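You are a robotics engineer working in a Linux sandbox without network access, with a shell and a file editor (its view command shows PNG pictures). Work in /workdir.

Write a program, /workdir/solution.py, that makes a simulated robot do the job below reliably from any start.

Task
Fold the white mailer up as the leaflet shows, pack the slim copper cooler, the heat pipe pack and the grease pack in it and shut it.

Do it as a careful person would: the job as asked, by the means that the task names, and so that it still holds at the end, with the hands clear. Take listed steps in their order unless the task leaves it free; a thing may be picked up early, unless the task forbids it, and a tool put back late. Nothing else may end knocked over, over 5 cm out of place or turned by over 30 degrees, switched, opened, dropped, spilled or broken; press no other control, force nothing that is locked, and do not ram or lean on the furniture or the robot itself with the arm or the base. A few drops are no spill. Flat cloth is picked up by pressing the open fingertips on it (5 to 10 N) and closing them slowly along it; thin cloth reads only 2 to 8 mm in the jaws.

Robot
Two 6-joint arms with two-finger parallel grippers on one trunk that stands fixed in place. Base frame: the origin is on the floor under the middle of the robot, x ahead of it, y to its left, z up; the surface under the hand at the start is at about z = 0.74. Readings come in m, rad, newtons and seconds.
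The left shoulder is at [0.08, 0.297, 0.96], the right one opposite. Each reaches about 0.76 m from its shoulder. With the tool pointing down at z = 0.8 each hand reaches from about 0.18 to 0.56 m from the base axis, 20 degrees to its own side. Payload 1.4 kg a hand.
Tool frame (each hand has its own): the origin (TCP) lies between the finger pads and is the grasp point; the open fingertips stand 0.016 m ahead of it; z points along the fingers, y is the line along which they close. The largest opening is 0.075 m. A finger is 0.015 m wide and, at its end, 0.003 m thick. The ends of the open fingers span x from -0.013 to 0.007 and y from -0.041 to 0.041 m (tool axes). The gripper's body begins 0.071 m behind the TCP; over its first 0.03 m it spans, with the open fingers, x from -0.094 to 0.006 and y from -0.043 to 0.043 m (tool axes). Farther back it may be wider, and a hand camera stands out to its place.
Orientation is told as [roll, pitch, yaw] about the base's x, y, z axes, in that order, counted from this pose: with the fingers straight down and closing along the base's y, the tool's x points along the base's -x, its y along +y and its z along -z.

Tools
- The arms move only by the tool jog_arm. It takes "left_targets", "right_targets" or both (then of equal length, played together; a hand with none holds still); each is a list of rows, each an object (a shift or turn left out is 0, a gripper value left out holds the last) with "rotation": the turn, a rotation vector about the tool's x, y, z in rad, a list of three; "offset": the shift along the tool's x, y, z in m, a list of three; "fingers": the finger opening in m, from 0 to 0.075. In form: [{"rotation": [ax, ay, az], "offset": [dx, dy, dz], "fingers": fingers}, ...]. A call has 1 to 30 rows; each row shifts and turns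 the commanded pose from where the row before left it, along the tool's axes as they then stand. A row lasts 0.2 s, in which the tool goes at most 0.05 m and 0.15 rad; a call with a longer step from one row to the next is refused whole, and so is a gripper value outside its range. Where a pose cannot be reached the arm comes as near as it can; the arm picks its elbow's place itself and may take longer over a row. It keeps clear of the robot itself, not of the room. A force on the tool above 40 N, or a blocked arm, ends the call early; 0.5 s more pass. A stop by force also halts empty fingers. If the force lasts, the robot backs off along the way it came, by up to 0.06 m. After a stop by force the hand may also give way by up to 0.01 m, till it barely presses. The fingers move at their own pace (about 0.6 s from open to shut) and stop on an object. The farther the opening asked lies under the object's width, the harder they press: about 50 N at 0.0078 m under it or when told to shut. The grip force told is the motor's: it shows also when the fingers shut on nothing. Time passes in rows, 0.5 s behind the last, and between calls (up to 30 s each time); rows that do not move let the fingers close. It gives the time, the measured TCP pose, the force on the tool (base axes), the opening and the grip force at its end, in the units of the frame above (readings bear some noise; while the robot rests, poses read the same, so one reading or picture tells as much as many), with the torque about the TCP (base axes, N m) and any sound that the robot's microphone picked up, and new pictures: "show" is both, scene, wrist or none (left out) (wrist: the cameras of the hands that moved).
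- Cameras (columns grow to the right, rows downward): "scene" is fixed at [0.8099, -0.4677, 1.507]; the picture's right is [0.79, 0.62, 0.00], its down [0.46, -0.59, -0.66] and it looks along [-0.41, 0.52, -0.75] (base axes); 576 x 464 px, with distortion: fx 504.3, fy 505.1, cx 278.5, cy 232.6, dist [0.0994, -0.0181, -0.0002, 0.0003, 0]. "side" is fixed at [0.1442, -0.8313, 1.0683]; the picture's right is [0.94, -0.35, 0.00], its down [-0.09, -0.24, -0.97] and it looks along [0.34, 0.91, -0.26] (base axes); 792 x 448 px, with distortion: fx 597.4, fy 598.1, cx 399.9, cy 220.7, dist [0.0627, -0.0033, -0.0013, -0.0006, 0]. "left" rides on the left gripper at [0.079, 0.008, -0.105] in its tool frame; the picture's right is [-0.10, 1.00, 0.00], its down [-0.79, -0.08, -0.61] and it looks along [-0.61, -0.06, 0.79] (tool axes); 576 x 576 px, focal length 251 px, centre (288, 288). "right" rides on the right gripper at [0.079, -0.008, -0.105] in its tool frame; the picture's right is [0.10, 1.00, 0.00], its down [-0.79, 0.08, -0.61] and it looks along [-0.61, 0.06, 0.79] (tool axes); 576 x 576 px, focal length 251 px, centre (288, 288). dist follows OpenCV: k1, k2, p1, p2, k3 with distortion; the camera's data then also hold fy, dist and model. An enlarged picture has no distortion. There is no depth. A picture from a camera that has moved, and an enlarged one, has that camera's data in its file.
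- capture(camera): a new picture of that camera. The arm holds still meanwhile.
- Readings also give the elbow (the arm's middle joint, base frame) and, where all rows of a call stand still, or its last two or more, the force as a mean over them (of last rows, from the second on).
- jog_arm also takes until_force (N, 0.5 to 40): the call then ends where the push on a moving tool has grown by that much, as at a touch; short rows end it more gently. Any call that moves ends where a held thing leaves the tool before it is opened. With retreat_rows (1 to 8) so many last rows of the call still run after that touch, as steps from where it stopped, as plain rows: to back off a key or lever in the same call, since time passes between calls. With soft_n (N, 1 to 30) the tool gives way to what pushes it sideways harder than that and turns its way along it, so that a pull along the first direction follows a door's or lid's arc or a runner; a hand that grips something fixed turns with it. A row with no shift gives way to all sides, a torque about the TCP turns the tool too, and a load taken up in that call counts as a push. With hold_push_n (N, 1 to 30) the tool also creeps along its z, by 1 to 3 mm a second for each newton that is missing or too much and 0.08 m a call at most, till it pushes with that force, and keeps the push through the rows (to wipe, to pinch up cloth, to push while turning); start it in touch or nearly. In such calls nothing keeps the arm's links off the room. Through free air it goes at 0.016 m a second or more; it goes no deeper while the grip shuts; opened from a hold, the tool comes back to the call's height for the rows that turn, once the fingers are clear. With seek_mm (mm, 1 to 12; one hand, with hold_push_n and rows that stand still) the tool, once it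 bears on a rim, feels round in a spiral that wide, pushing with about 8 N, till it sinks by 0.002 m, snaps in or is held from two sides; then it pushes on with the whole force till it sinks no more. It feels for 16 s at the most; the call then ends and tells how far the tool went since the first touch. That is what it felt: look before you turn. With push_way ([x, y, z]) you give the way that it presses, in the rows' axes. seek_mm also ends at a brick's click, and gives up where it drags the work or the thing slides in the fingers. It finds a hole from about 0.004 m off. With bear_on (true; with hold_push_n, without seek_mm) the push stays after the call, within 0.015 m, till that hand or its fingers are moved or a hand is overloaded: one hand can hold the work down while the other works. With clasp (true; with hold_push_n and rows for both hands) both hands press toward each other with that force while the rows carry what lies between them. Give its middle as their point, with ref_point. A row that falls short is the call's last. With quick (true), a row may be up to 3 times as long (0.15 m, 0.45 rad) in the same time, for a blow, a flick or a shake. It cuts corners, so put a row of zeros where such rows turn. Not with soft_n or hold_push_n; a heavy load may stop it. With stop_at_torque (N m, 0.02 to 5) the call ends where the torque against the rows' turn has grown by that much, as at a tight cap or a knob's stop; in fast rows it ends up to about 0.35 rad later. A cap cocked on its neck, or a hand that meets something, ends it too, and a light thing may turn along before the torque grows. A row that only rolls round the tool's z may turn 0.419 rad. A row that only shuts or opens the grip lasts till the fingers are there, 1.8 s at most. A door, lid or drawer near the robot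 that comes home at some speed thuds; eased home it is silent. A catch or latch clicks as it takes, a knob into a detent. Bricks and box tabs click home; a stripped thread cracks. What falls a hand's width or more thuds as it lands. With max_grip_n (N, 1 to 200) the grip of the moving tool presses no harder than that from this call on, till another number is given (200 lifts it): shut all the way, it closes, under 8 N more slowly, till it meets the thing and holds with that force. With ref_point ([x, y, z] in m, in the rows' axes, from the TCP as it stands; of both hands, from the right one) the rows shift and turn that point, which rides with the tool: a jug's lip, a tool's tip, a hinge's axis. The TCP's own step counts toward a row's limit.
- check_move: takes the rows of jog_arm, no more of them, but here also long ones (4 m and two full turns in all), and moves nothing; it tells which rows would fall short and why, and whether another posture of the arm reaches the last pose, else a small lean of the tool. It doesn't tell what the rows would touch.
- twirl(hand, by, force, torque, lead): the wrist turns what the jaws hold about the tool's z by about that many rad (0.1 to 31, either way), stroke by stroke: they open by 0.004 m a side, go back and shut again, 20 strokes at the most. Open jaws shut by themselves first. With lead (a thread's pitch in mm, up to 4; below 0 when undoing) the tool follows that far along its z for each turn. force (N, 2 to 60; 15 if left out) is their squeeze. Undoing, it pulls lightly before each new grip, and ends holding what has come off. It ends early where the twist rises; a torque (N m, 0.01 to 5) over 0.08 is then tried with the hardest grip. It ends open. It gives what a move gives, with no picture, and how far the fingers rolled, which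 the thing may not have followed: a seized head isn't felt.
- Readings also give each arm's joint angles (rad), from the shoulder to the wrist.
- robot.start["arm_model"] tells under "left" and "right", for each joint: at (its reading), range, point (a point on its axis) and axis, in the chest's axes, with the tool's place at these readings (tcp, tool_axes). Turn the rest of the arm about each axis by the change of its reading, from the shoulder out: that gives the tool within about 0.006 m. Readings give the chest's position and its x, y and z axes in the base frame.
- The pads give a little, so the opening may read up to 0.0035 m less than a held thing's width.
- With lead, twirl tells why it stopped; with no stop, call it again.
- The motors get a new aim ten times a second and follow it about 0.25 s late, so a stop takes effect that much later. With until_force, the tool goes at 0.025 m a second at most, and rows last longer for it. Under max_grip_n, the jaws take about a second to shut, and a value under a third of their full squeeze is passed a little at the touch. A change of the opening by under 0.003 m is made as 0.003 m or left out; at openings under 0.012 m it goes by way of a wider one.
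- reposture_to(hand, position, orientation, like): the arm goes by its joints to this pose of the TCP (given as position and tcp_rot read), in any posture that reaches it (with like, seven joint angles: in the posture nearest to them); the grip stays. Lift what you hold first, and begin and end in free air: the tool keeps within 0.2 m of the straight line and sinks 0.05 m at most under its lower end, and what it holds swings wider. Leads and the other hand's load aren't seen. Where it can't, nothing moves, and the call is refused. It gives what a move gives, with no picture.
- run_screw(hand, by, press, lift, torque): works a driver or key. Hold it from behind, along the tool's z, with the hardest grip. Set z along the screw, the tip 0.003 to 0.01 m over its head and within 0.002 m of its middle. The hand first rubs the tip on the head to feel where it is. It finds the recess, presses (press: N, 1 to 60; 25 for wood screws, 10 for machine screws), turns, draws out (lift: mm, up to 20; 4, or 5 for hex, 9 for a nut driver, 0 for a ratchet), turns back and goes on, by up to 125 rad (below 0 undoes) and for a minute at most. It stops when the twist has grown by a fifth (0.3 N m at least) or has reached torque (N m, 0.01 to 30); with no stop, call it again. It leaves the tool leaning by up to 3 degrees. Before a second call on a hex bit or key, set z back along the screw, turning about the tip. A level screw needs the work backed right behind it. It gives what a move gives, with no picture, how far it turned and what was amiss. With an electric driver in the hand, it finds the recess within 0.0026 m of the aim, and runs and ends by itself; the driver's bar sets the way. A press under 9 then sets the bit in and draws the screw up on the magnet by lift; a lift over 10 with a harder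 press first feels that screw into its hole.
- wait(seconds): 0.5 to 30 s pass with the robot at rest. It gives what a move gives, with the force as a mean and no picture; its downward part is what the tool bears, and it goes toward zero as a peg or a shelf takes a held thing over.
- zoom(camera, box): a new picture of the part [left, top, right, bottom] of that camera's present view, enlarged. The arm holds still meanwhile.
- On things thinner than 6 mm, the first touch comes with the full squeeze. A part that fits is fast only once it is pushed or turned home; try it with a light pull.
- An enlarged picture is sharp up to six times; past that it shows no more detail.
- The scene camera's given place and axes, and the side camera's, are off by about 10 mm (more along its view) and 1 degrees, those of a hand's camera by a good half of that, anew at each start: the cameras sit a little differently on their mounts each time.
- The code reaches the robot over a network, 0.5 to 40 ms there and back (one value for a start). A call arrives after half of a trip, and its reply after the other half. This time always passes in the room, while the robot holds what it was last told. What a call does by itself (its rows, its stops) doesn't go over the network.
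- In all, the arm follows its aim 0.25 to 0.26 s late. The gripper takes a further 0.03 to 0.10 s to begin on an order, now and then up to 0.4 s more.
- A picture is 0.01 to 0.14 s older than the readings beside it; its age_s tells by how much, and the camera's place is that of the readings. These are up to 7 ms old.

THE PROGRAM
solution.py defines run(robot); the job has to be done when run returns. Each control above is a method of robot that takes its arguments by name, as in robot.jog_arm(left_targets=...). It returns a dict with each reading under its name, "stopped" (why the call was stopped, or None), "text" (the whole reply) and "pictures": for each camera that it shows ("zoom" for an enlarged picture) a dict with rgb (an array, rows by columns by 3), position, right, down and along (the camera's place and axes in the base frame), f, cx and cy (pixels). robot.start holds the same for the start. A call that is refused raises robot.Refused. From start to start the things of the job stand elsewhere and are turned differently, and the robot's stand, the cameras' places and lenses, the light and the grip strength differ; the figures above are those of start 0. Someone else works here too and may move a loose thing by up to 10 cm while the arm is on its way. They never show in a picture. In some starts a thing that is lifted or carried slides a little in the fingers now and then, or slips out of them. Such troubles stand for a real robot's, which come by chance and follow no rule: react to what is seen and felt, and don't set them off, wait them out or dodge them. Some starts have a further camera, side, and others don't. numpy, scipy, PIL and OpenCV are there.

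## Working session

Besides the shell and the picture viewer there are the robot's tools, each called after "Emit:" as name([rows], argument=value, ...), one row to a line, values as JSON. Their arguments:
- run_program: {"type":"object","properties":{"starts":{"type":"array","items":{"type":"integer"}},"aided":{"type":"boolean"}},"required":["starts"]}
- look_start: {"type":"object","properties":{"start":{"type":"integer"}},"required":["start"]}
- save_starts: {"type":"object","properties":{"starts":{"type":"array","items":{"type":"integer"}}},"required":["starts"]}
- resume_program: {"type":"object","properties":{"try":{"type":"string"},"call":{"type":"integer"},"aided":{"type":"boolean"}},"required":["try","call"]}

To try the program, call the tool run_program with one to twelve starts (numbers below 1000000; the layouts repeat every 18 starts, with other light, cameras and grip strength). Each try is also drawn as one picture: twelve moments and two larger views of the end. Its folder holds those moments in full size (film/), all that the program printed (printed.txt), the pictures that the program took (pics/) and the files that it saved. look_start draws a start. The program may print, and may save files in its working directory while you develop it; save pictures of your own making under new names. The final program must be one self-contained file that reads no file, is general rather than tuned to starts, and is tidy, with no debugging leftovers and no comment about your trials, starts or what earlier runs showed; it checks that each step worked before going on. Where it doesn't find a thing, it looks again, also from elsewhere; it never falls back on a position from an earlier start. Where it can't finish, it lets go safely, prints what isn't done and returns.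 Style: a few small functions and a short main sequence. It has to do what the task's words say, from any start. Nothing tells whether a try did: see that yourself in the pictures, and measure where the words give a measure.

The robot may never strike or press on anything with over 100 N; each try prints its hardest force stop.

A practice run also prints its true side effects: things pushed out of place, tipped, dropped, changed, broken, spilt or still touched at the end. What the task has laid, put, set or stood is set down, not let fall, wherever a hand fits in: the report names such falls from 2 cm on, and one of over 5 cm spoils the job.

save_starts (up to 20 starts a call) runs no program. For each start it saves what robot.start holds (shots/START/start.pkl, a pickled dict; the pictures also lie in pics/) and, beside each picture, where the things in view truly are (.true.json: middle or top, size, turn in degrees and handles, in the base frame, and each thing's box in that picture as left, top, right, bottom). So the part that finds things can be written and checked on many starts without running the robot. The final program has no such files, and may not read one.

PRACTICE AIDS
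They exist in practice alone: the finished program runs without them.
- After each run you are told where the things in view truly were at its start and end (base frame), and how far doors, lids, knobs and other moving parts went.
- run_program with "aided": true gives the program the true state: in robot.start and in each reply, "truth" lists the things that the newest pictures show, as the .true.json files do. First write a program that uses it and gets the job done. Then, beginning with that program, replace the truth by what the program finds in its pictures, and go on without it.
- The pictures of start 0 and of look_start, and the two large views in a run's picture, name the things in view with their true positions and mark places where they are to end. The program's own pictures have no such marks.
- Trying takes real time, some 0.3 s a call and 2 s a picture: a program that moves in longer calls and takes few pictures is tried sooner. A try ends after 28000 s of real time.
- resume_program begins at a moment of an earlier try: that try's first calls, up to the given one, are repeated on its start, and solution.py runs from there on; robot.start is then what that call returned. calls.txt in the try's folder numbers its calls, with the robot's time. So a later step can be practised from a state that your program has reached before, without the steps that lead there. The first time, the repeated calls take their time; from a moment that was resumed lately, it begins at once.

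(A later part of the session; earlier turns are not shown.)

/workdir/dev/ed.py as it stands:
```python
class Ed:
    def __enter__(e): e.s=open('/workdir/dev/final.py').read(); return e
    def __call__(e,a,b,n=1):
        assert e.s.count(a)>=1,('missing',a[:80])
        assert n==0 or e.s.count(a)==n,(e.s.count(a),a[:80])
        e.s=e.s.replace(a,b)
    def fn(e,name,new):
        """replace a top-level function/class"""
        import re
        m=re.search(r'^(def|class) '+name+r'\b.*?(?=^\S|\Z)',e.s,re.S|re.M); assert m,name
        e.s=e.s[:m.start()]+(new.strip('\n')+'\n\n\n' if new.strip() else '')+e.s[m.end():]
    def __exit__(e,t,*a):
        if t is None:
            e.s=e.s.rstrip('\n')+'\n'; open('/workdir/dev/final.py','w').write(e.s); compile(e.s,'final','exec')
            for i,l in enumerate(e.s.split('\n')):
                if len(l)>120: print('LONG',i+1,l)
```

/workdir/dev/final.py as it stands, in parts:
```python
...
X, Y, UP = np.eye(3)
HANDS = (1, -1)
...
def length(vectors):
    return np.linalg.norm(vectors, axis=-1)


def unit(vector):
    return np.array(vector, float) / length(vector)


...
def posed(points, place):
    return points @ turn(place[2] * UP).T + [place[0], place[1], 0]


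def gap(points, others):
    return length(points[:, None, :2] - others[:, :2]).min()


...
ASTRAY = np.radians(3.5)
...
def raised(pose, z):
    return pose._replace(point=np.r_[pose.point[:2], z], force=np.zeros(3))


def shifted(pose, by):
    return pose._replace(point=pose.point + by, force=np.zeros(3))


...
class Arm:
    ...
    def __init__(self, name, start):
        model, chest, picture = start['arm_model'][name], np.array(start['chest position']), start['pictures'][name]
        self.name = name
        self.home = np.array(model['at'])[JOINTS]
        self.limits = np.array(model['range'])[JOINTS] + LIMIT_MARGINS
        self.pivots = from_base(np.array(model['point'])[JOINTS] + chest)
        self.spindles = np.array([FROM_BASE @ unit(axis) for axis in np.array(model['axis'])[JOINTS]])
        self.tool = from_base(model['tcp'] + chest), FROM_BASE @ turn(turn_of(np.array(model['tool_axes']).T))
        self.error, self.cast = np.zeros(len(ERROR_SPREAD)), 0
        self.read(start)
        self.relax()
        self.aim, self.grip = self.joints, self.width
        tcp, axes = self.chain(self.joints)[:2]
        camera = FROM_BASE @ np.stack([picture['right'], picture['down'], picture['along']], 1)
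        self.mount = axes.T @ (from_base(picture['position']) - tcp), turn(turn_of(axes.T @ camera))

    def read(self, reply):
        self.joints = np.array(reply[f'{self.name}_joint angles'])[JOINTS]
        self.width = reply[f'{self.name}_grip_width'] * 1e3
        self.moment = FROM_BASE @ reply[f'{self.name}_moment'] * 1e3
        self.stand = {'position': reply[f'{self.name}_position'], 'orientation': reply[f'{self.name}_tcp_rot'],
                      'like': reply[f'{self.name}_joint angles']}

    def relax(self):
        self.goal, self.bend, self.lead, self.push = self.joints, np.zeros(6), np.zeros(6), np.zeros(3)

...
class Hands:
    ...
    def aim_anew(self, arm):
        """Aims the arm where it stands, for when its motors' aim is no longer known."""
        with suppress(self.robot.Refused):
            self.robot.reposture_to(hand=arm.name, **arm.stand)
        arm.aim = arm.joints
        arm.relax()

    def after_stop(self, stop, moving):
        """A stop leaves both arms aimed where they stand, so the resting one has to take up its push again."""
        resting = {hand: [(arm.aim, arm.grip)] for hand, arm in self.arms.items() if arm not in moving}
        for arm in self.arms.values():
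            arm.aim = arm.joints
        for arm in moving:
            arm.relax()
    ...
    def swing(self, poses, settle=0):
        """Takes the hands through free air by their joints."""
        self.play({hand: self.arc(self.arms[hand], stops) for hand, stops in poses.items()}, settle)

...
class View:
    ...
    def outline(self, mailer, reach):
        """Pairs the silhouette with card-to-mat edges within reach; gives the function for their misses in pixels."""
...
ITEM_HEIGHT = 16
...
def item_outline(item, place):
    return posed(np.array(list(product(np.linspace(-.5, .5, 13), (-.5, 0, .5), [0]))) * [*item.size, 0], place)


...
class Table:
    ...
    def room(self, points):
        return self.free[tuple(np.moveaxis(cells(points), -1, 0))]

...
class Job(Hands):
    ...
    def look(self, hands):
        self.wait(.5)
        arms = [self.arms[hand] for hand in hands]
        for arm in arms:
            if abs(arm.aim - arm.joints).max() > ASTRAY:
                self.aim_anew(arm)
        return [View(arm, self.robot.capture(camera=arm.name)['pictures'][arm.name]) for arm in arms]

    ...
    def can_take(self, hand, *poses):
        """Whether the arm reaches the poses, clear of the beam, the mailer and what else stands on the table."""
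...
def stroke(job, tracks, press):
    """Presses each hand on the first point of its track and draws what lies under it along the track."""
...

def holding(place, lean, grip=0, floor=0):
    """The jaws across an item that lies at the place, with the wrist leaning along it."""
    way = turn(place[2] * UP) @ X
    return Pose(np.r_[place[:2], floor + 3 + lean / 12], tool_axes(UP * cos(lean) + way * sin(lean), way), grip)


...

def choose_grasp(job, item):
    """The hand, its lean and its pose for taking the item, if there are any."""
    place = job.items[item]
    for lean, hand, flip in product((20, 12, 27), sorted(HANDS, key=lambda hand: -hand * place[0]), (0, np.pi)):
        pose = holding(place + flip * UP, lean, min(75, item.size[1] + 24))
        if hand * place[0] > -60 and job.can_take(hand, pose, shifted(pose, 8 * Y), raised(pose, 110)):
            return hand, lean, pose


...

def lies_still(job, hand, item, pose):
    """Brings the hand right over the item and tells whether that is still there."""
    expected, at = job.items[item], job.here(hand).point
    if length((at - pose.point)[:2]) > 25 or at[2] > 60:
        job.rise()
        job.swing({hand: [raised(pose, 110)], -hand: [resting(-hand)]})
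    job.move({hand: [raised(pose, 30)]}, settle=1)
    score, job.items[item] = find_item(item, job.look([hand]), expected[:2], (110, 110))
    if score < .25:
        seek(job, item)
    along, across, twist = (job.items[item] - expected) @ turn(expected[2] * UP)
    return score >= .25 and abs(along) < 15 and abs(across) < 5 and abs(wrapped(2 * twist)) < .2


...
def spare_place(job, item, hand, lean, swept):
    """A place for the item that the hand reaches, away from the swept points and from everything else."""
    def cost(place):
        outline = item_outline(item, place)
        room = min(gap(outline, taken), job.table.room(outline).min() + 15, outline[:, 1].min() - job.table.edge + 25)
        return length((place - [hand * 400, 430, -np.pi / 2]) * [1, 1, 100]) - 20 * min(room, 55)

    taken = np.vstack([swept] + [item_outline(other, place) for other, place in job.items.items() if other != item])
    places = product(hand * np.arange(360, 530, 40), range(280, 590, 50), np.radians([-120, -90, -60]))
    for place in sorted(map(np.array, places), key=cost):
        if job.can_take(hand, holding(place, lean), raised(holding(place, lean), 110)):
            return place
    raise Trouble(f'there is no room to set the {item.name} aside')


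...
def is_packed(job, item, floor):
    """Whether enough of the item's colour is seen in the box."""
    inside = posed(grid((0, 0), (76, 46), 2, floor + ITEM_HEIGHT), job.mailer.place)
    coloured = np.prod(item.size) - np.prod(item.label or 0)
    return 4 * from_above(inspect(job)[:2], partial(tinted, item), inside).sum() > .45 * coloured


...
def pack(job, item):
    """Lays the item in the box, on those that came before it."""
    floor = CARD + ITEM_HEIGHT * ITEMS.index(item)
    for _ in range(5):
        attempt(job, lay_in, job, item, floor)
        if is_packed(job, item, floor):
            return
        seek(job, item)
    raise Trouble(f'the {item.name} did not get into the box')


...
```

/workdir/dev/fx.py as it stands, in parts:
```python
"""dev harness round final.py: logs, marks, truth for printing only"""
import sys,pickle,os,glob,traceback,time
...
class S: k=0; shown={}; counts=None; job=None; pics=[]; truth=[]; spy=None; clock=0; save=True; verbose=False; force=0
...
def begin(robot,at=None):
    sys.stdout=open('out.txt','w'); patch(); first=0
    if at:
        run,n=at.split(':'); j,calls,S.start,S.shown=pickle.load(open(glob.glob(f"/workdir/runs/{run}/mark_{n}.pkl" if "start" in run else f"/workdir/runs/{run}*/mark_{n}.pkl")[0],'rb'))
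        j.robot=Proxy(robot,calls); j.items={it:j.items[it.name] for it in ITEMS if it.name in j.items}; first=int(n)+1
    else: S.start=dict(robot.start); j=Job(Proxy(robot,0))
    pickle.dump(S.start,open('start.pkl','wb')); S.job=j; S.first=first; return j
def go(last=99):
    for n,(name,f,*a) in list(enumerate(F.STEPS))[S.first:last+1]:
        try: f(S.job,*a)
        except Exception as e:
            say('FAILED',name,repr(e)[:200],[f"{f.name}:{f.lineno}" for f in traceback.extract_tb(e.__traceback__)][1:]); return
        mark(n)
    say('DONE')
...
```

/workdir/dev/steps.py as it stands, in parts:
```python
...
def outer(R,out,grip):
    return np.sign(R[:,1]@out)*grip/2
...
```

View /workdir/pics/m.png

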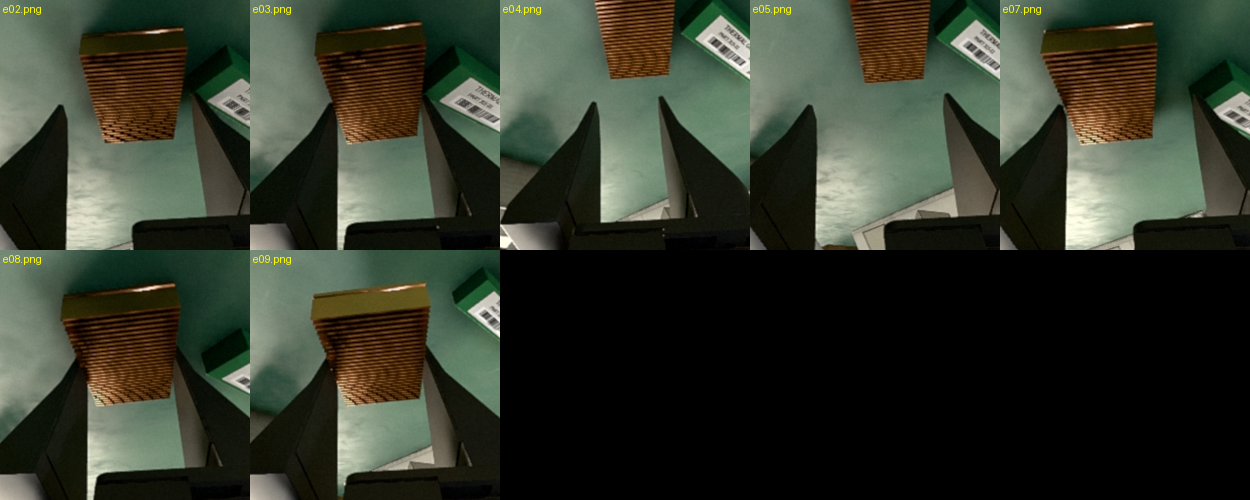

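```bash
cd /workdir/dev; cp final.py old/final_147.py; python - <<'E'
from ed import Ed
src=open('final.py').read()
a=src.index("def choose_grasp(job, item):"); b=src.index("def lies_still(")
with Ed() as e:
    e(src[a:b],'''def room_beside(job, item, points):
    """The gap between the points and the other items that lie on the table."""
    gaps = [gap(points, item_outline(other, place)) for other, place in job.items.items() if other != item]
    return min(gaps, default=np.inf)


def choose_grasp(job, item):
    """The hand, its lean and its pose for taking the item, if there are any."""
    place, grip = job.items[item], min(75, item.size[1] + 24)
    if room_beside(job, item, posed(np.array([Y, -Y]) * grip / 2, place)) < 15:
        return None
    for lean, hand, flip in product((20, 12, 27), sorted(HANDS, key=lambda hand: -hand * place[0]), (0, np.pi)):
        pose = holding(place + flip * UP, lean, grip)
        if hand * place[0] > -60 and job.can_take(hand, pose, shifted(pose, 8 * Y), raised(pose, 110)):
            return hand, lean, pose


def draw_nearer(job, item):
    """Slides an item that no hand can take toward a free, handy spot. Pressed behind its middle, it doesn't tip."""
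    top = np.r_[job.items[item][:2], ITEM_HEIGHT - 1]
    hand = 1 if top[0] > 0 else -1
    ways = [np.array([hand * x, y, top[2]]) - top for x, y in HANDY_SPOTS]
    tracks = [top + np.outer([0, .1, .5, 1], way * min(1, 100 / length(way))) for way in ways if length(way) > 15]
    track = max(tracks, key=lambda points: min(75, room_beside(job, item, points[2:])))
    job.swing({-hand: [resting(-hand)]})
    stroke(job, {hand: track - 17 * unit(track[-1] - top)}, 5)


''')
    e("def holding(place, lean, grip=0, floor=0):","HANDY_SPOTS = [(340, 430), (290, 380), (410, 380), (310, 490)]\n\n\ndef holding(place, lean, grip=0, floor=0):")
    e("""        room = min(gap(outline, taken), job.table.room(outline).min() + 15, outline[:, 1].min() - job.table.edge + 25)
""","""        room = min(gap(outline, swept), room_beside(job, item, outline), job.table.room(outline).min() + 15,
                   outline[:, 1].min() - job.table.edge + 25)
""")
    e("""    taken = np.vstack([swept] + [item_outline(other, place) for other, place in job.items.items() if other != item])
""","")
    e("""        if is_packed(job, item, floor):
            return
""","""        if is_packed(job, item, floor):
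            del job.items[item]
            return
""")
    e("self.aim, self.grip = self.joints, self.width\n","self.aim, self.grip, self.aim_known = self.joints, self.width, True\n")
    e("""        arm.aim = arm.joints
        arm.relax()

    def after_stop(self, stop, moving):
        \"\"\"A stop leaves both arms aimed where they stand, so the resting one has to take up its push again.\"\"\"
        resting = {hand: [(arm.aim, arm.grip)] for hand, arm in self.arms.items() if arm not in moving}
        for arm in self.arms.values():
            arm.aim = arm.joints
""","""        arm.aim, arm.aim_known = arm.joints, True
        arm.relax()

    def after_stop(self, stop, moving):
        \"\"\"A stop leaves both arms aimed about where they stand, so the resting one has to take up its push again.\"\"\"
        resting = {hand: [(arm.aim, arm.grip)] for hand, arm in self.arms.items() if arm not in moving}
        for arm in self.arms.values():
            arm.aim, arm.aim_known = arm.joints, False
""")
    e("if abs(arm.aim - arm.joints).max() > ASTRAY:","if not arm.aim_known or abs(arm.aim - arm.joints).max() > ASTRAY:")
E
awk 'length>120' final.py
cat > ../solution.py <<'E'
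import sys; sys.path.insert(0,'/workdir/dev')
from fx import *
def run(robot):
    job=begin(robot,'147_start1062:13'); S.verbose=True
    for a in job.arms.values(): a.aim_known=False
    go(17)
E
cd ..; python -c "import solution"; grep -c STOP runs/144_start1063/out.txt; sed -n '1,/MARK 8/p' runs/144_start1063/out.txt | grep -c STOP
```

```text
7
0
```

Emit:
resume_program(try="147_start1062", call=912, aided=true)

```text
start 1062: the program ran to its end; ended at 1138 s after 259 calls; force stops 0; side effects: none; picture: runs/149_start1062/film.png
truly, at the start (base frame, m): white mailer middle [0.306, 0.029, 0.741], turned -98.0 degrees; slim copper cooler middle [0.273, 0.392, 0.748], turned -37.0 degrees; white mailer inside top [0.31, 0.028, 0.743], turned -98.0 degrees; heat pipe pack middle [0.433, -0.296, 0.748], turned 123.0 degrees; grease pack middle [0.486, 0.25, 0.748], turned -15.0 degrees; white mailer right outer wall middle [0.287, -0.097, 0.741], turned to -0.0 degrees (shut 90.0, open 0.0); white mailer right front ear middle [0.201, -0.072, 0.741], turned to -0.0 degrees (shut 90.0, open 0.0); white mailer front wall middle [0.217, 0.042, 0.741], turned to 0.0 degrees (shut 90.0, open 0.0); white mailer right wall top middle [0.282, -0.134, 0.741], turned to 0.0 degrees (shut 90.0, open 0.0); white mailer left outer wall middle [0.325, 0.155, 0.741], turned to -0.0 degrees (shut 90.0, open 0.0); white mailer left wall top middle [0.33, 0.192, 0.741], turned to 0.0 degrees (shut 90.0, open 0.0); white mailer left front ear middle [0.235, 0.156, 0.741], turned to -0.0 degrees (shut 90.0, open 0.0); white mailer right back ear middle [0.377, -0.098, 0.741], turned to 0.0 degrees (shut 90.0, open 0.0); white mailer back wall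 middle [0.396, 0.015, 0.741], turned to -0.0 degrees (shut 90.0, open 0.0); white mailer left inner wall middle [0.335, 0.228, 0.741], turned to 0.0 degrees (shut 90.0, open 0.0); white mailer right inner wall middle [0.277, -0.171, 0.741], turned to 0.0 degrees (shut 90.0, open 0.0)
truly, at the end (base frame, m): white mailer middle [0.355, -0.001, 0.741], turned -91.0 degrees; slim copper cooler middle [0.35, 0.0, 0.751], turned -90.0 degrees; heat pipe pack middle [0.347, -0.004, 0.767], turned -90.0 degrees; grease pack middle [0.344, 0.001, 0.783], turned -90.0 degrees; white mailer right wall top middle [0.354, -0.091, 0.809], turned to 93.1 degrees (shut 90.0, open 0.0); white mailer left wall top middle [0.356, 0.089, 0.809], turned to 92.7 degrees (shut 90.0, open 0.0); white mailer right lid wing middle [0.356, -0.082, 0.782], turned to 93.0 degrees (shut 90.0, open 0.0); white mailer left lid wing middle [0.358, 0.079, 0.782], turned to 94.2 degrees (shut 90.0, open 0.0); white mailer left front ear middle [0.325, 0.089, 0.774], turned to 89.5 degrees (shut 90.0, open 0.0); white mailer right front ear middle [0.323, -0.091, 0.774], turned to 89.5 degrees (shut 90.0, open 0.0); white mailer right outer wall middle [0.354, -0.095, 0.776], turned to 89.6 degrees (shut 90.0, open 0.0); white mailer left outer wall middle [0.356, 0.092, 0.776], turned to 89.6 degrees (shut 90.0, open 0.0); white mailer right inner wall middle [0.355, -0.088, 0.776], turned to 86.3 degrees (shut 90.0, open 0.0); white mailer left inner wall middle [0.356, 0.085, 0.776], turned to 86.7 degrees (shut 90.0, open 0.0); white mailer lid middle [0.356, -0.001, 0.807], turned to 91.5 degrees (shut 90.0, open 0.0); white mailer left back ear middle [0.387, 0.089, 0.774], turned to 89.5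 degrees (shut 90.0, open 0.0)
truly, parts that move: white mailer right outer wall turns from 90 (shut) to 0 (open) degrees: -0 at the start, -0 to 89.6 on the way, 89.6 at the end; white mailer right front ear turns from 90 (shut) to 0 (open) degrees: -0 at the start, -0 to 89.5 on the way, 89.5 at the end; white mailer front wall turns from 90 (shut) to 0 (open) degrees: 0 at the start, 0 to 89.5 on the way, 89.4 at the end; white mailer right wall top turns from 90 (shut) to 0 (open) degrees: 0 at the start, 0 to 93.1 on the way, 93.1 at the end; white mailer left outer wall turns from 90 (shut) to 0 (open) degrees: -0 at the start, -0 to 90.4 on the way, 89.6 at the end; white mailer left wall top turns from 90 (shut) to 0 (open) degrees: 0 at the start, 0 to 94 on the way, 92.7 at the end; white mailer left front ear turns from 90 (shut) to 0 (open) degrees: -0 at the start, -0 to 90.1 on the way, 89.5 at the end; white mailer right back ear turns from 90 (shut) to 0 (open) degrees: 0 at the start, 0 to 89.5 on the way, 89.5 at the end
```

```bash
cd /workdir/runs/149_start1062; grep  "REAIM\|find\|lies_still\|lift:\|MARK\|inspect at\|STOP\|TROUBLE\|FAIL\|DONE\|tint" out.txt | cut -c1-150
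```

```text
   REAIM right [array([ 1.3, -1. , -1.3,  1.2,  1.6,  2.1])] <pack:1224 attempt:1164 lay_in:1209 pick:1126 seek:1060 tour:857 look:843 aim_anew:423>
   REAIM left [array([-0.3,  1.7, -2.2,  1.4, -0.9,  0.2])] <pack:1224 attempt:1164 lay_in:1209 pick:1126 seek:1060 tour:857 look:843 aim_anew:423>
   find slim c v8 s=0.85 [-323.5  335.5   37. ] err [ 0.5 -0.5 -1. ]
     L [-324.  336.   30.] e [-0.2 -1.2 -1.4] F [-2. -1. -4.] w 74.9 M [-10. 150. -50.] rot [-0.2  0.1 -0.1] lies_still:1097>
   find slim c v1 s=0.93 [-322.5  336.5   37. ] err [ 1.5  0.5 -1. ]
     L [-322.  336.    5.] e [-0.2 -2.5 -1.3] F [-1. -2. -5.] w 74.9 M [140. 110. -40.] rot [-0.1  0.1 -0.3] lift:1108>
     L [-322.  336.    5.] e [ 0.4 -2.7 -1.8] F [-2.  0.  5.] w 49.9 M [-190.  -10.  -40.] rot [-0.2  0.  -0.3] lift:1109>
     L [-322.  336.   80.] e [ 0.6 -4.6 -3.5] F [-0. -1. -7.] w 49.9 M [ 80. 100. -30.] rot [-1.1 -0.1 -0.3] lift:1111>
 n02 t=982 inspect at [  1.7 357.5   0.2] err [0.7 1.5 0.2]  c=91
   tint area 6629
--- MARK 14 call 997 t 982 F 14 cpu 4 (pack the slim copper cooler)
     R [400. 426.  30.] e [ 0.9  0.7 -0.5] F [ 2.  6. -1.] w 60.2 M [-170. -100.    0.] rot [ 0.3 -0.2  0.2] lies_still:1097>
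   find heat p v1 s=0.84 [398.  429.5  90. ] err [-2.   3.5  0. ]
     R [398. 430.   5.] e [-0.8  0.1 -0.2] F [2. 0. 2.] w 60.2 M [120.  20. 120.] rot [-0.1 -0.  -0.1] lift:1108>
     R [398. 430.   5.] e [-1.5 -0.9 -1.6] F [ 0. -1.  4.] w 35.5 M [-190.   90.  100.] rot [-0.3  0.3 -0.2] lift:1109>
     R [398. 430.  80.] e [-2.4 -3.3 -5.6] F [ 0.  0. -6.] w 35.5 M [120. -70.  50.] rot [-1.2  0.5 -0.3] lift:1111>
 n04 t=1026 inspect at [  1.4 357.2   0.1] err [0.4 1.2 0.1]  c=95
   tint area 1988
--- MARK 15 call 1044 t 1026 F 10 cpu 8 (pack the heat pipe pack)
     L [-400.  426.   30.] e [ 0.7 -0.2 -0.8] F [-1. -1. -3.] w 51.8 M [-160.  130.  -60.] rot [-0.   0.1 -0.1] lies_still:1097>
   find grease v1 s=0.84 [-400.   428.5   90. ] err [1.  3.5 0. ]
     L [-400.  428.    5.] e [ 0.2  2.2 -0.1] F [-1. -1. -2.] w 51.8 M [-120.  100.  -80.] rot [ 0.4  0.2 -0.2] lift:1108>
     L [-400.  428.    5.] e [-0.1 -2.3 -2.9] F [-1.  1.  4.] w 27.5 M [-200.   30.  110.] rot [-0.2  0.   0. ] lift:1109>
     L [-400.  428.   80.] e [-0.  -3.9 -4. ] F [-0.  0. -4.] w 27.2 M [ 90.  90. 120.] rot [-0.6 -0.  -0.1] lift:1111>
 n06 t=1069 inspect at [  2.2 358.4   0.3] err [1.2 2.4 0.3]  c=93
   tint area 1110
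--- MARK 16 call 1091 t 1069 F 11 cpu 11 (pack the grease pack)
 n07 t=1138 inspect at [  3.5 357.6  -0.8] err [2.5 2.6 0.2] B=91/90 Fl=88/83 L=92/84 c=130
--- MARK 17 call 1171 t 1138 F 22 cpu 17 (shut the lid)
DONE
```

```bash
cd /workdir/dev; cp final.py ../solution.py; cp final.py old/final_150.py; cd ..; python -c "import solution; print('ok')"; cmp solution.py dev/final.py; awk 'length>120' solution.py; ls runs | grep -E "start(106[4-9]|107[01]|108[01])$"
```

```text
ok
```

Emit:
run_program(starts=[1064,1065,1066,1067,1068,1069,1070,1071,1080,1081])

```text
start 1064: the program ran to its end; ended at 1241 s after 1247 calls; force stops 1, the hardest at 40 N; side effects: none; picture: runs/150_start1064/film.png
truly, at the start (base frame, m): white mailer middle [0.361, 0.12, 0.741], turned -117.0 degrees; slim copper cooler middle [0.249, 0.358, 0.748], turned -173.0 degrees; white mailer inside top [0.365, 0.118, 0.743], turned -117.0 degrees; heat pipe pack middle [0.463, -0.206, 0.748], turned -147.0 degrees; grease pack middle [0.441, 0.445, 0.748], turned -70.0 degrees; white mailer right outer wall middle [0.304, 0.006, 0.741], turned to -0.0 degrees (shut 90.0, open 0.0); white mailer right wall top middle [0.287, -0.027, 0.741], turned to 0.0 degrees (shut 90.0, open 0.0); white mailer right front ear middle [0.23, 0.057, 0.741], turned to -0.0 degrees (shut 90.0, open 0.0); white mailer right inner wall middle [0.271, -0.06, 0.741], turned to 0.0 degrees (shut 90.0, open 0.0); white mailer left front ear middle [0.333, 0.263, 0.741], turned to -0.0 degrees (shut 90.0, open 0.0); white mailer right back ear middle [0.389, -0.023, 0.741], turned to 0.0 degrees (shut 90.0, open 0.0); white mailer front wall middle [0.28, 0.16, 0.741], turned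 to 0.0 degrees (shut 90.0, open 0.0); white mailer left outer wall middle [0.418, 0.234, 0.741], turned to -0.0 degrees (shut 90.0, open 0.0); white mailer left wall top middle [0.435, 0.267, 0.741], turned to 0.0 degrees (shut 90.0, open 0.0); white mailer back wall middle [0.442, 0.079, 0.741], turned to -0.0 degrees (shut 90.0, open 0.0); white mailer left inner wall middle [0.451, 0.3, 0.741], turned to 0.0 degrees (shut 90.0, open 0.0)
truly, at the end (base frame, m): white mailer middle [0.385, 0.002, 0.741], turned -88.0 degrees; slim copper cooler middle [0.38, 0.0, 0.751], turned 92.0 degrees; white mailer inside top [0.389, 0.003, 0.743], turned -88.0 degrees; heat pipe pack middle [0.373, -0.001, 0.767], turned -87.0 degrees; grease pack middle [0.374, -0.002, 0.783], turned 92.0 degrees; white mailer left wall top middle [0.381, 0.093, 0.809], turned to 93.7 degrees (shut 90.0, open 0.0); white mailer right wall top middle [0.388, -0.088, 0.809], turned to 93.4 degrees (shut 90.0, open 0.0); white mailer left front ear middle [0.35, 0.091, 0.774], turned to 89.5 degrees (shut 90.0, open 0.0); white mailer left lid wing middle [0.383, 0.083, 0.782], turned to 93.5 degrees (shut 90.0, open 0.0); white mailer right front ear middle [0.357, -0.089, 0.774], turned to 89.5 degrees (shut 90.0, open 0.0); white mailer right lid wing middle [0.39, -0.078, 0.782], turned to 94.1 degrees (shut 90.0, open 0.0); white mailer left outer wall middle [0.381, 0.096, 0.776], turned to 89.6 degrees (shut 90.0, open 0.0); white mailer left inner wall middle [0.381, 0.089, 0.776], turned to 85.7 degrees (shut 90.0, open 0.0); white mailer right outer wall middle [0.388, -0.091, 0.776], turned to 89.6 degrees (shut 90.0, open 0.0); white mailer right inner wall middle [0.388, -0.084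, 0.776], turned to 85.9 degrees (shut 90.0, open 0.0); white mailer left back ear middle [0.412, 0.094, 0.774], turned to 89.5 degrees (shut 90.0, open 0.0)
truly, parts that move: white mailer right outer wall turns from 90 (shut) to 0 (open) degrees: -0 at the start, -0.1 to 90.4 on the way, 89.6 at the end; white mailer right wall top turns from 90 (shut) to 0 (open) degrees: 0 at the start, -0.1 to 99.5 on the way, 93.4 at the end; white mailer right front ear turns from 90 (shut) to 0 (open) degrees: -0 at the start, -45 to 151.7 on the way, 89.5 at the end; white mailer right inner wall turns from 90 (shut) to 0 (open) degrees: 0 at the start, 0 to 110.2 on the way, 85.9 at the end; white mailer left front ear turns from 90 (shut) to 0 (open) degrees: -0 at the start, -45 to 150.5 on the way, 89.5 at the end; white mailer right back ear turns from 90 (shut) to 0 (open) degrees: 0 at the start, 0 to 157.2 on the way, 89.5 at the end; white mailer front wall turns from 90 (shut) to 0 (open) degrees: 0 at the start, 0 to 151.4 on the way, 89.4 at the end; white mailer left outer wall turns from 90 (shut) to 0 (open) degrees: -0 at the start, -0.1 to 90.4 on the way, 89.6 at the end

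start 1065: the program ran to its end; ended at 1184 s after 1218 calls; force stops 0; side effects: none; picture: runs/150_start1065/film.png
truly, at the start (base frame, m): white mailer middle [0.456, -0.01, 0.741], turned -116.0 degrees; slim copper cooler middle [0.63, 0.434, 0.748], turned 148.0 degrees; white mailer inside top [0.46, -0.012, 0.743], turned -116.0 degrees; heat pipe pack middle [0.641, -0.262, 0.748], turned -97.0 degrees; grease pack middle [0.441, 0.235, 0.748], turned -49.0 degrees; white mailer right front ear middle [0.326, -0.075, 0.741], turned to -0.0 degrees (shut 90.0, open 0.0); white mailer right outer wall middle [0.401, -0.125, 0.741], turned to -0.0 degrees (shut 90.0, open 0.0); white mailer left front ear middle [0.427, 0.132, 0.741], turned to -0.0 degrees (shut 90.0, open 0.0); white mailer right wall top middle [0.384, -0.158, 0.741], turned to 0.0 degrees (shut 90.0, open 0.0); white mailer front wall middle [0.375, 0.029, 0.741], turned to 0.0 degrees (shut 90.0, open 0.0); white mailer right inner wall middle [0.368, -0.192, 0.741], turned to 0.0 degrees (shut 90.0, open 0.0); white mailer right back ear middle [0.486, -0.153, 0.741], turned to 0.0 degrees (shut 90.0, open 0.0); white mailer left outer wall middle [0.512, 0.104, 0.741], turned to -0.0 degrees (shut 90.0, open 0.0); white mailer left wall top middle [0.528, 0.138, 0.741], turned to 0.0 degrees (shut 90.0, open 0.0); white mailer left inner wall middle [0.545, 0.171, 0.741], turned to 0.0 degrees (shut 90.0, open 0.0); white mailer back wall middle [0.538, -0.05, 0.741], turned to -0.0 degrees (shut 90.0, open 0.0)
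truly, at the end (base frame, m): white mailer middle [0.379, -0.007, 0.741], turned -94.0 degrees; slim copper cooler middle [0.374, -0.002, 0.751], turned 85.0 degrees; white mailer inside top [0.383, -0.007, 0.743], turned -94.0 degrees; heat pipe pack middle [0.368, -0.012, 0.767], turned -94.0 degrees; grease pack middle [0.367, -0.004, 0.783], turned -95.0 degrees; white mailer right wall top middle [0.372, -0.097, 0.809], turned to 93.1 degrees (shut 90.0, open 0.0); white mailer left wall top middle [0.386, 0.083, 0.809], turned to 92.7 degrees (shut 90.0, open 0.0); white mailer right front ear middle [0.341, -0.094, 0.774], turned to 89.5 degrees (shut 90.0, open 0.0); white mailer right lid wing middle [0.375, -0.087, 0.782], turned to 93.8 degrees (shut 90.0, open 0.0); white mailer right outer wall middle [0.372, -0.1, 0.776], turned to 89.6 degrees (shut 90.0, open 0.0); white mailer right inner wall middle [0.373, -0.093, 0.776], turned to 86.3 degrees (shut 90.0, open 0.0); white mailer left front ear middle [0.354, 0.085, 0.774], turned to 89.5 degrees (shut 90.0, open 0.0); white mailer left lid wing middle [0.387, 0.073, 0.782], turned to 94.4 degrees (shut 90.0, open 0.0); white mailer left outer wall middle [0.386, 0.086, 0.776], turned to 89.6 degrees (shut 90.0, open 0.0); white mailer lid middle [0.38, -0.007, 0.807], turned to 91.5 degrees (shut 90.0, open 0.0); white mailer left inner wall middle [0.386, 0.079, 0.776], turned to 86.7 degrees (shut 90.0, open 0.0)
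truly, parts that move: white mailer right front ear turns from 90 (shut) to 0 (open) degrees: -0 at the start, -71.6 to 150.9 on the way, 89.5 at the end; white mailer right outer wall turns from 90 (shut) to 0 (open) degrees: -0 at the start, -0.1 to 90.4 on the way, 89.6 at the end; white mailer left front ear turns from 90 (shut) to 0 (open) degrees: -0 at the start, -71.6 to 151.2 on the way, 89.5 at the end; white mailer right wall top turns from 90 (shut) to 0 (open) degrees: 0 at the start, -0.1 to 99.5 on the way, 93.1 at the end; white mailer front wall turns from 90 (shut) to 0 (open) degrees: 0 at the start, 0 to 159.2 on the way, 89.4 at the end; white mailer right inner wall turns from 90 (shut) to 0 (open) degrees: 0 at the start, 0 to 110.8 on the way, 86.3 at the end; white mailer right back ear turns from 90 (shut) to 0 (open) degrees: 0 at the start, 0 to 158.6 on the way, 89.5 at the end; white mailer left outer wall turns from 90 (shut) to 0 (open) degrees: -0 at the start, -0 to 90.4 on the way, 89.6 at the end

start 1066: the program ran to its end; ended at 1197 s after 1181 calls; force stops 0; side effects: none; picture: runs/150_start1066/film.png
truly, at the start (base frame, m): white mailer middle [0.359, 0.013, 0.741], turned -90.0 degrees; slim copper cooler middle [0.464, 0.322, 0.748], turned 128.0 degrees; white mailer inside top [0.363, 0.013, 0.743], turned -90.0 degrees; heat pipe pack middle [0.448, -0.297, 0.748], turned -32.0 degrees; grease pack middle [0.633, 0.233, 0.748], turned -173.0 degrees; white mailer left inner wall middle [0.361, 0.215, 0.741], turned to 0.0 degrees (shut 90.0, open 0.0); white mailer left wall top middle [0.361, 0.178, 0.741], turned to 0.0 degrees (shut 90.0, open 0.0); white mailer left outer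 wall middle [0.361, 0.14, 0.741], turned to -0.0 degrees (shut 90.0, open 0.0); white mailer left front ear middle [0.271, 0.129, 0.741], turned to -0.0 degrees (shut 90.0, open 0.0); white mailer right front ear middle [0.269, -0.101, 0.741], turned to -0.0 degrees (shut 90.0, open 0.0); white mailer left back ear middle [0.45, 0.127, 0.741], turned to 0.0 degrees (shut 90.0, open 0.0); white mailer right outer wall middle [0.358, -0.115, 0.741], turned to -0.0 degrees (shut 90.0, open 0.0); white mailer front wall middle [0.269, 0.014, 0.741], turned to 0.0 degrees (shut 90.0, open 0.0); white mailer right wall top middle [0.358, -0.152, 0.741], turned to 0.0 degrees (shut 90.0, open 0.0); white mailer right inner wall middle [0.358, -0.189, 0.741], turned to 0.0 degrees (shut 90.0, open 0.0); white mailer left lid wing middle [0.54, 0.119, 0.741], turned to 0.0 degrees (shut 90.0, open 0.0)
truly, at the end (base frame, m): white mailer middle [0.369, -0.003, 0.741], turned -94.0 degrees; slim copper cooler middle [0.365, 0.0, 0.751], turned 85.0 degrees; white mailer inside top [0.373, -0.003, 0.743], turned -94.0 degrees; heat pipe pack middle [0.36, -0.001, 0.767], turned 86.0 degrees; grease pack middle [0.357, -0.002, 0.783], turned 86.0 degrees; white mailer right wall top middle [0.363, -0.093, 0.809], turned to 93.0 degrees (shut 90.0, open 0.0); white mailer left wall top middle [0.375, 0.087, 0.809], turned to 93.7 degrees (shut 90.0, open 0.0); white mailer right lid wing middle [0.365, -0.083, 0.782], turned to 94.4 degrees (shut 90.0, open 0.0); white mailer right front ear middle [0.331, -0.091, 0.774], turned to 89.5 degrees (shut 90.0, open 0.0); white mailer right outer wall middle [0.362, -0.096, 0.776], turned to 89.6 degrees (shut 90.0, open 0.0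); white mailer left front ear middle [0.344, 0.089, 0.774], turned to 89.5 degrees (shut 90.0, open 0.0); white mailer left lid wing middle [0.376, 0.077, 0.782], turned to 93.8 degrees (shut 90.0, open 0.0); white mailer right inner wall middle [0.363, -0.089, 0.776], turned to 86.3 degrees (shut 90.0, open 0.0); white mailer left outer wall middle [0.376, 0.09, 0.776], turned to 89.6 degrees (shut 90.0, open 0.0); white mailer left inner wall middle [0.375, 0.083, 0.776], turned to 85.7 degrees (shut 90.0, open 0.0); white mailer right back ear middle [0.393, -0.095, 0.774], turned to 89.5 degrees (shut 90.0, open 0.0)
truly, parts that move: white mailer left inner wall turns from 90 (shut) to 0 (open) degrees: 0 at the start, 0 to 107.8 on the way, 85.7 at the end; white mailer left wall top turns from 90 (shut) to 0 (open) degrees: 0 at the start, -0.3 to 99.6 on the way, 93.7 at the end; white mailer left outer wall turns from 90 (shut) to 0 (open) degrees: -0 at the start, -0.1 to 90.4 on the way, 89.6 at the end; white mailer left front ear turns from 90 (shut) to 0 (open) degrees: -0 at the start, -69 to 149.5 on the way, 89.5 at the end; white mailer right front ear turns from 90 (shut) to 0 (open) degrees: -0 at the start, -69 to 152.8 on the way, 89.5 at the end; white mailer left back ear turns from 90 (shut) to 0 (open) degrees: 0 at the start, 0 to 156.3 on the way, 89.5 at the end; white mailer right outer wall turns from 90 (shut) to 0 (open) degrees: -0 at the start, -0.1 to 90.4 on the way, 89.6 at the end; white mailer front wall turns from 90 (shut) to 0 (open) degrees: 0 at the start, 0 to 158.4 on the way, 89.4 at the end

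start 1067: the program ran to its end; ended at 1144 s after 1201 calls; force stops 1, the hardest at 41 N; side effects: none; picture: runs/150_start1067/film.png
truly, at the start (base frame, m): white mailer middle [0.392, 0.032, 0.741], turned -93.0 degrees; slim copper cooler middle [0.448, 0.376, 0.748], turned 29.0 degrees; white mailer inside top [0.396, 0.032, 0.743], turned -93.0 degrees; heat pipe pack middle [0.497, -0.26, 0.748], turned 36.0 degrees; grease pack middle [0.65, 0.385, 0.748], turned -63.0 degrees; white mailer right front ear middle [0.297, -0.079, 0.741], turned to -0.0 degrees (shut 90.0, open 0.0); white mailer right outer wall middle [0.385, -0.095, 0.741], turned to -0.0 degrees (shut 90.0, open 0.0); white mailer right wall top middle [0.384, -0.133, 0.741], turned to 0.0 degrees (shut 90.0, open 0.0); white mailer left inner wall middle [0.401, 0.233, 0.741], turned to 0.0 degrees (shut 90.0, open 0.0); white mailer right inner wall middle [0.382, -0.169, 0.741], turned to 0.0 degrees (shut 90.0, open 0.0); white mailer left front ear middle [0.308, 0.151, 0.741], turned to -0.0 degrees (shut 90.0, open 0.0); white mailer left wall top middle [0.4, 0.197, 0.741], turned to 0.0 degrees (shut 90.0, open 0.0); white mailer front wall middle [0.301, 0.036, 0.741], turned to 0.0 degrees (shut 90.0, open 0.0); white mailer left outer wall middle [0.398, 0.159, 0.741], turned to -0.0 degrees (shut 90.0, open 0.0); white mailer right back ear middle [0.475, -0.087, 0.741], turned to 0.0 degrees (shut 90.0, open 0.0); white mailer back wall middle [0.482, 0.028, 0.741], turned to -0.0 degrees (shut 90.0, open 0.0)
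truly, at the end (base frame, m): white mailer middle [0.308, 0.074, 0.773], turned -88.0 degrees; slim copper cooler middle [0.448, 0.376, 0.748], turned 29.0 degrees; white mailer inside top [0.312, 0.074, 0.772], turned -88.0 degrees; heat pipe pack middle [0.497, -0.26, 0.748], turned 36.0 degrees; grease pack middle [0.65, 0.385, 0.748], turned -63.0 degrees; white mailer left inner wall middle [0.305, 0.275, 0.781], turned to 11.3 degrees (shut 90.0, open 0.0); white mailer left wall top middle [0.302, 0.239, 0.775], turned to -0.3 degrees (shut 90.0, open 0.0); white mailer left front ear middle [0.293, 0.167, 0.825], turned to 82.7 degrees (shut 90.0, open 0.0); white mailer left outer wall middle [0.304, 0.202, 0.774], turned to 1.0 degrees (shut 90.0, open 0.0); white mailer left back ear middle [0.382, 0.167, 0.77], turned to 90.3 degrees (shut 90.0, open 0.0); white mailer front wall middle [0.275, 0.073, 0.836], turned to 79.2 degrees (shut 90.0, open 0.0); white mailer right inner wall middle [0.343, -0.075, 0.815], turned to 36.3 degrees (shut 90.0, open 0.0); white mailer left lid wing middle [0.473, 0.188, 0.751], turned to 0.0 degrees (shut 90.0, open 0.0); white mailer right wall top middle [0.324, -0.086, 0.786], turned to 62.5 degrees (shut 90.0, open 0.0); white mailer right front ear middle [0.297, -0.031, 0.826], turned to 53.7 degrees (shut 90.0, open 0.0); white mailer right outer wall middle [0.317, -0.053, 0.778], turned to 11.0 degrees (shut 90.0, open 0.0)
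truly, parts that move: white mailer right front ear turns from 90 (shut) to 0 (open) degrees: -0 at the start, -72 to 150.7 on the way, 53.7 at the end; white mailer right outer wall turns from 90 (shut) to 0 (open) degrees: -0 at the start, -0.1 to 70.2 on the way, 11 at the end; white mailer right wall top turns from 90 (shut) to 0 (open) degrees: 0 at the start, -1 to 131.4 on the way, 62.5 at the end; white mailer left inner wall turns from 90 (shut) to 0 (open) degrees: 0 at the start, 0 to 30.9 on the way, 11.3 at the end; white mailer right inner wall turns from 90 (shut) to 0 (open) degrees: 0 at the start, 0 to 78.3 on the way, 36.3 at the end; white mailer left front ear turns from 90 (shut) to 0 (open) degrees: -0 at the start, -72 to 149.4 on the way, 82.7 at the end; white mailer left wall top turns from 90 (shut) to 0 (open) degrees: 0 at the start, -0.3 to 0.3 on the way, -0.3 at the end; white mailer front wall turns from 90 (shut) to 0 (open) degrees: 0 at the start, 0 to 159.3 on the way, 79.2 at the end
Gave up: the card would not stay folded. Not done: fold the back wall and the right side, fold the left side, fold the right wing, fold the left wing, fold the flap, pack the slim copper cooler, pack the heat pipe pack, pack the grease pack, shut the lid.

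start 1068: the program ran to its end; ended at 1120 s after 1121 calls; force stops 0; side effects: none; picture: runs/150_start1068/film.png
truly, at the start (base frame, m): white mailer middle [0.31, -0.023, 0.741], turned -90.0 degrees; slim copper cooler middle [0.554, 0.188, 0.748], turned -9.0 degrees; white mailer inside top [0.314, -0.023, 0.743], turned -90.0 degrees; heat pipe pack middle [0.398, -0.367, 0.748], turned 46.0 degrees; grease pack middle [0.473, 0.328, 0.748], turned 173.0 degrees; white mailer right front ear middle [0.221, -0.138, 0.741], turned to -0.0 degrees (shut 90.0, open 0.0); white mailer right outer wall middle [0.311, -0.15, 0.741], turned to -0.0 degrees (shut 90.0, open 0.0); white mailer front wall middle [0.22, -0.023, 0.741], turned to 0.0 degrees (shut 90.0, open 0.0); white mailer right wall top middle [0.311, -0.188, 0.741], turned to 0.0 degrees (shut 90.0, open 0.0); white mailer right inner wall middle [0.311, -0.224, 0.741], turned to 0.0 degrees (shut 90.0, open 0.0); white mailer right back ear middle [0.4, -0.138, 0.741], turned to 0.0 degrees (shut 90.0, open 0.0); white mailer back wall middle [0.401, -0.023, 0.741], turned to -0.0 degrees (shut 90.0, open 0.0); white mailer left front ear middle [0.221, 0.092, 0.741], turned to -0.0 degrees (shut 90.0, open 0.0); white mailer left outer wall middle [0.31, 0.105, 0.741], turned to -0.0 degrees (shut 90.0, open 0.0); white mailer right lid wing middle [0.49, -0.13, 0.741], turned to 0.0 degrees (shut 90.0, open 0.0); white mailer left back ear middle [0.399, 0.093, 0.741], turned to 0.0 degrees (shut 90.0, open 0.0)
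truly, at the end (base frame, m): white mailer middle [0.364, 0.001, 0.741], turned -87.0 degrees; slim copper cooler middle [0.36, 0.0, 0.751], turned -87.0 degrees; white mailer inside top [0.368, 0.002, 0.743], turned -87.0 degrees; heat pipe pack middle [0.355, -0.003, 0.767], turned 94.0 degrees; grease pack middle [0.35, -0.005, 0.783], turned 93.0 degrees; white mailer right wall top middle [0.369, -0.089, 0.809], turned to 93.1 degrees (shut 90.0, open 0.0); white mailer left wall top middle [0.359, 0.091, 0.809], turned to 92.9 degrees (shut 90.0, open 0.0); white mailer right lid wing middle [0.37, -0.079, 0.782], turned to 92.9 degrees (shut 90.0, open 0.0); white mailer right front ear middle [0.337, -0.09, 0.774], turned to 89.5 degrees (shut 90.0, open 0.0); white mailer left lid wing middle [0.362, 0.081, 0.782], turned to 94.2 degrees (shut 90.0, open 0.0); white mailer left front ear middle [0.328, 0.09, 0.774], turned to 89.5 degrees (shut 90.0, open 0.0); white mailer left outer wall middle [0.359, 0.095, 0.776], turned to 89.6 degrees (shut 90.0, open 0.0); white mailer right outer wall middle [0.369, -0.092, 0.776], turned to 89.6 degrees (shut 90.0, open 0.0); white mailer right inner wall middle [0.369, -0.085, 0.776], turned to 86.3 degrees (shut 90.0, open 0.0); white mailer left inner wall middle [0.36, 0.088, 0.776], turned to 86.4 degrees (shut 90.0, open 0.0); white mailer lid middle [0.365, 0.001, 0.807], turned to 91.5 degrees (shut 90.0, open 0.0)
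truly, parts that move: white mailer right front ear turns from 90 (shut) to 0 (open) degrees: -0 at the start, -68.1 to 149.3 on the way, 89.5 at the end; white mailer right outer wall turns from 90 (shut) to 0 (open) degrees: -0 at the start, -0.1 to 90.4 on the way, 89.6 at the end; white mailer front wall turns from 90 (shut) to 0 (open) degrees: 0 at the start, 0 to 158.1 on the way, 89.4 at the end; white mailer right wall top turns from 90 (shut) to 0 (open) degrees: 0 at the start, -0.4 to 99.6 on the way, 93.1 at the end; white mailer right inner wall turns from 90 (shut) to 0 (open) degrees: 0 at the start, 0 to 111 on the way, 86.3 at the end; white mailer right back ear turns from 90 (shut) to 0 (open) degrees: 0 at the start, 0 to 157.7 on the way, 89.5 at the end; white mailer back wall turns from 90 (shut) to 0 (open) degrees: -0 at the start, -0.1 to 90.9 on the way, 90.9 at the end; white mailer left front ear turns from 90 (shut) to 0 (open) degrees: -0 at the start, -68.1 to 149.9 on the way, 89.5 at the end

start 1069: the program ran to its end; ended at 1168 s after 1180 calls; force stops 0; side effects: none; picture: runs/150_start1069/film.png
truly, at the start (base frame, m): white mailer middle [0.42, -0.009, 0.741], turned -144.0 degrees; slim copper cooler middle [0.383, 0.181, 0.748], turned 0.0 degrees; white mailer inside top [0.423, -0.012, 0.743], turned -144.0 degrees; heat pipe pack middle [0.46, -0.437, 0.748], turned -154.0 degrees; grease pack middle [0.464, 0.262, 0.748], turned -36.0 degrees; white mailer front wall middle [0.367, 0.064, 0.741], turned to 0.0 degrees (shut 90.0, open 0.0); white mailer right front ear middle [0.275, -0.004, 0.741], turned to -0.0 degrees (shut 90.0, open 0.0); white mailer left front ear middle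 [0.461, 0.131, 0.741], turned to -0.0 degrees (shut 90.0, open 0.0); white mailer right wall top middle [0.287, -0.106, 0.741], turned to 0.0 degrees (shut 90.0, open 0.0); white mailer right inner wall middle [0.257, -0.127, 0.741], turned to 0.0 degrees (shut 90.0, open 0.0); white mailer right outer wall middle [0.317, -0.084, 0.741], turned to -0.0 degrees (shut 90.0, open 0.0); white mailer right back ear middle [0.379, -0.149, 0.741], turned to 0.0 degrees (shut 90.0, open 0.0); white mailer left outer wall middle [0.524, 0.066, 0.741], turned to -0.0 degrees (shut 90.0, open 0.0); white mailer right lid wing middle [0.438, -0.217, 0.741], turned to 0.0 degrees (shut 90.0, open 0.0); white mailer left wall top middle [0.554, 0.087, 0.741], turned to 0.0 degrees (shut 90.0, open 0.0); white mailer back wall middle [0.473, -0.083, 0.741], turned to -0.0 degrees (shut 90.0, open 0.0)
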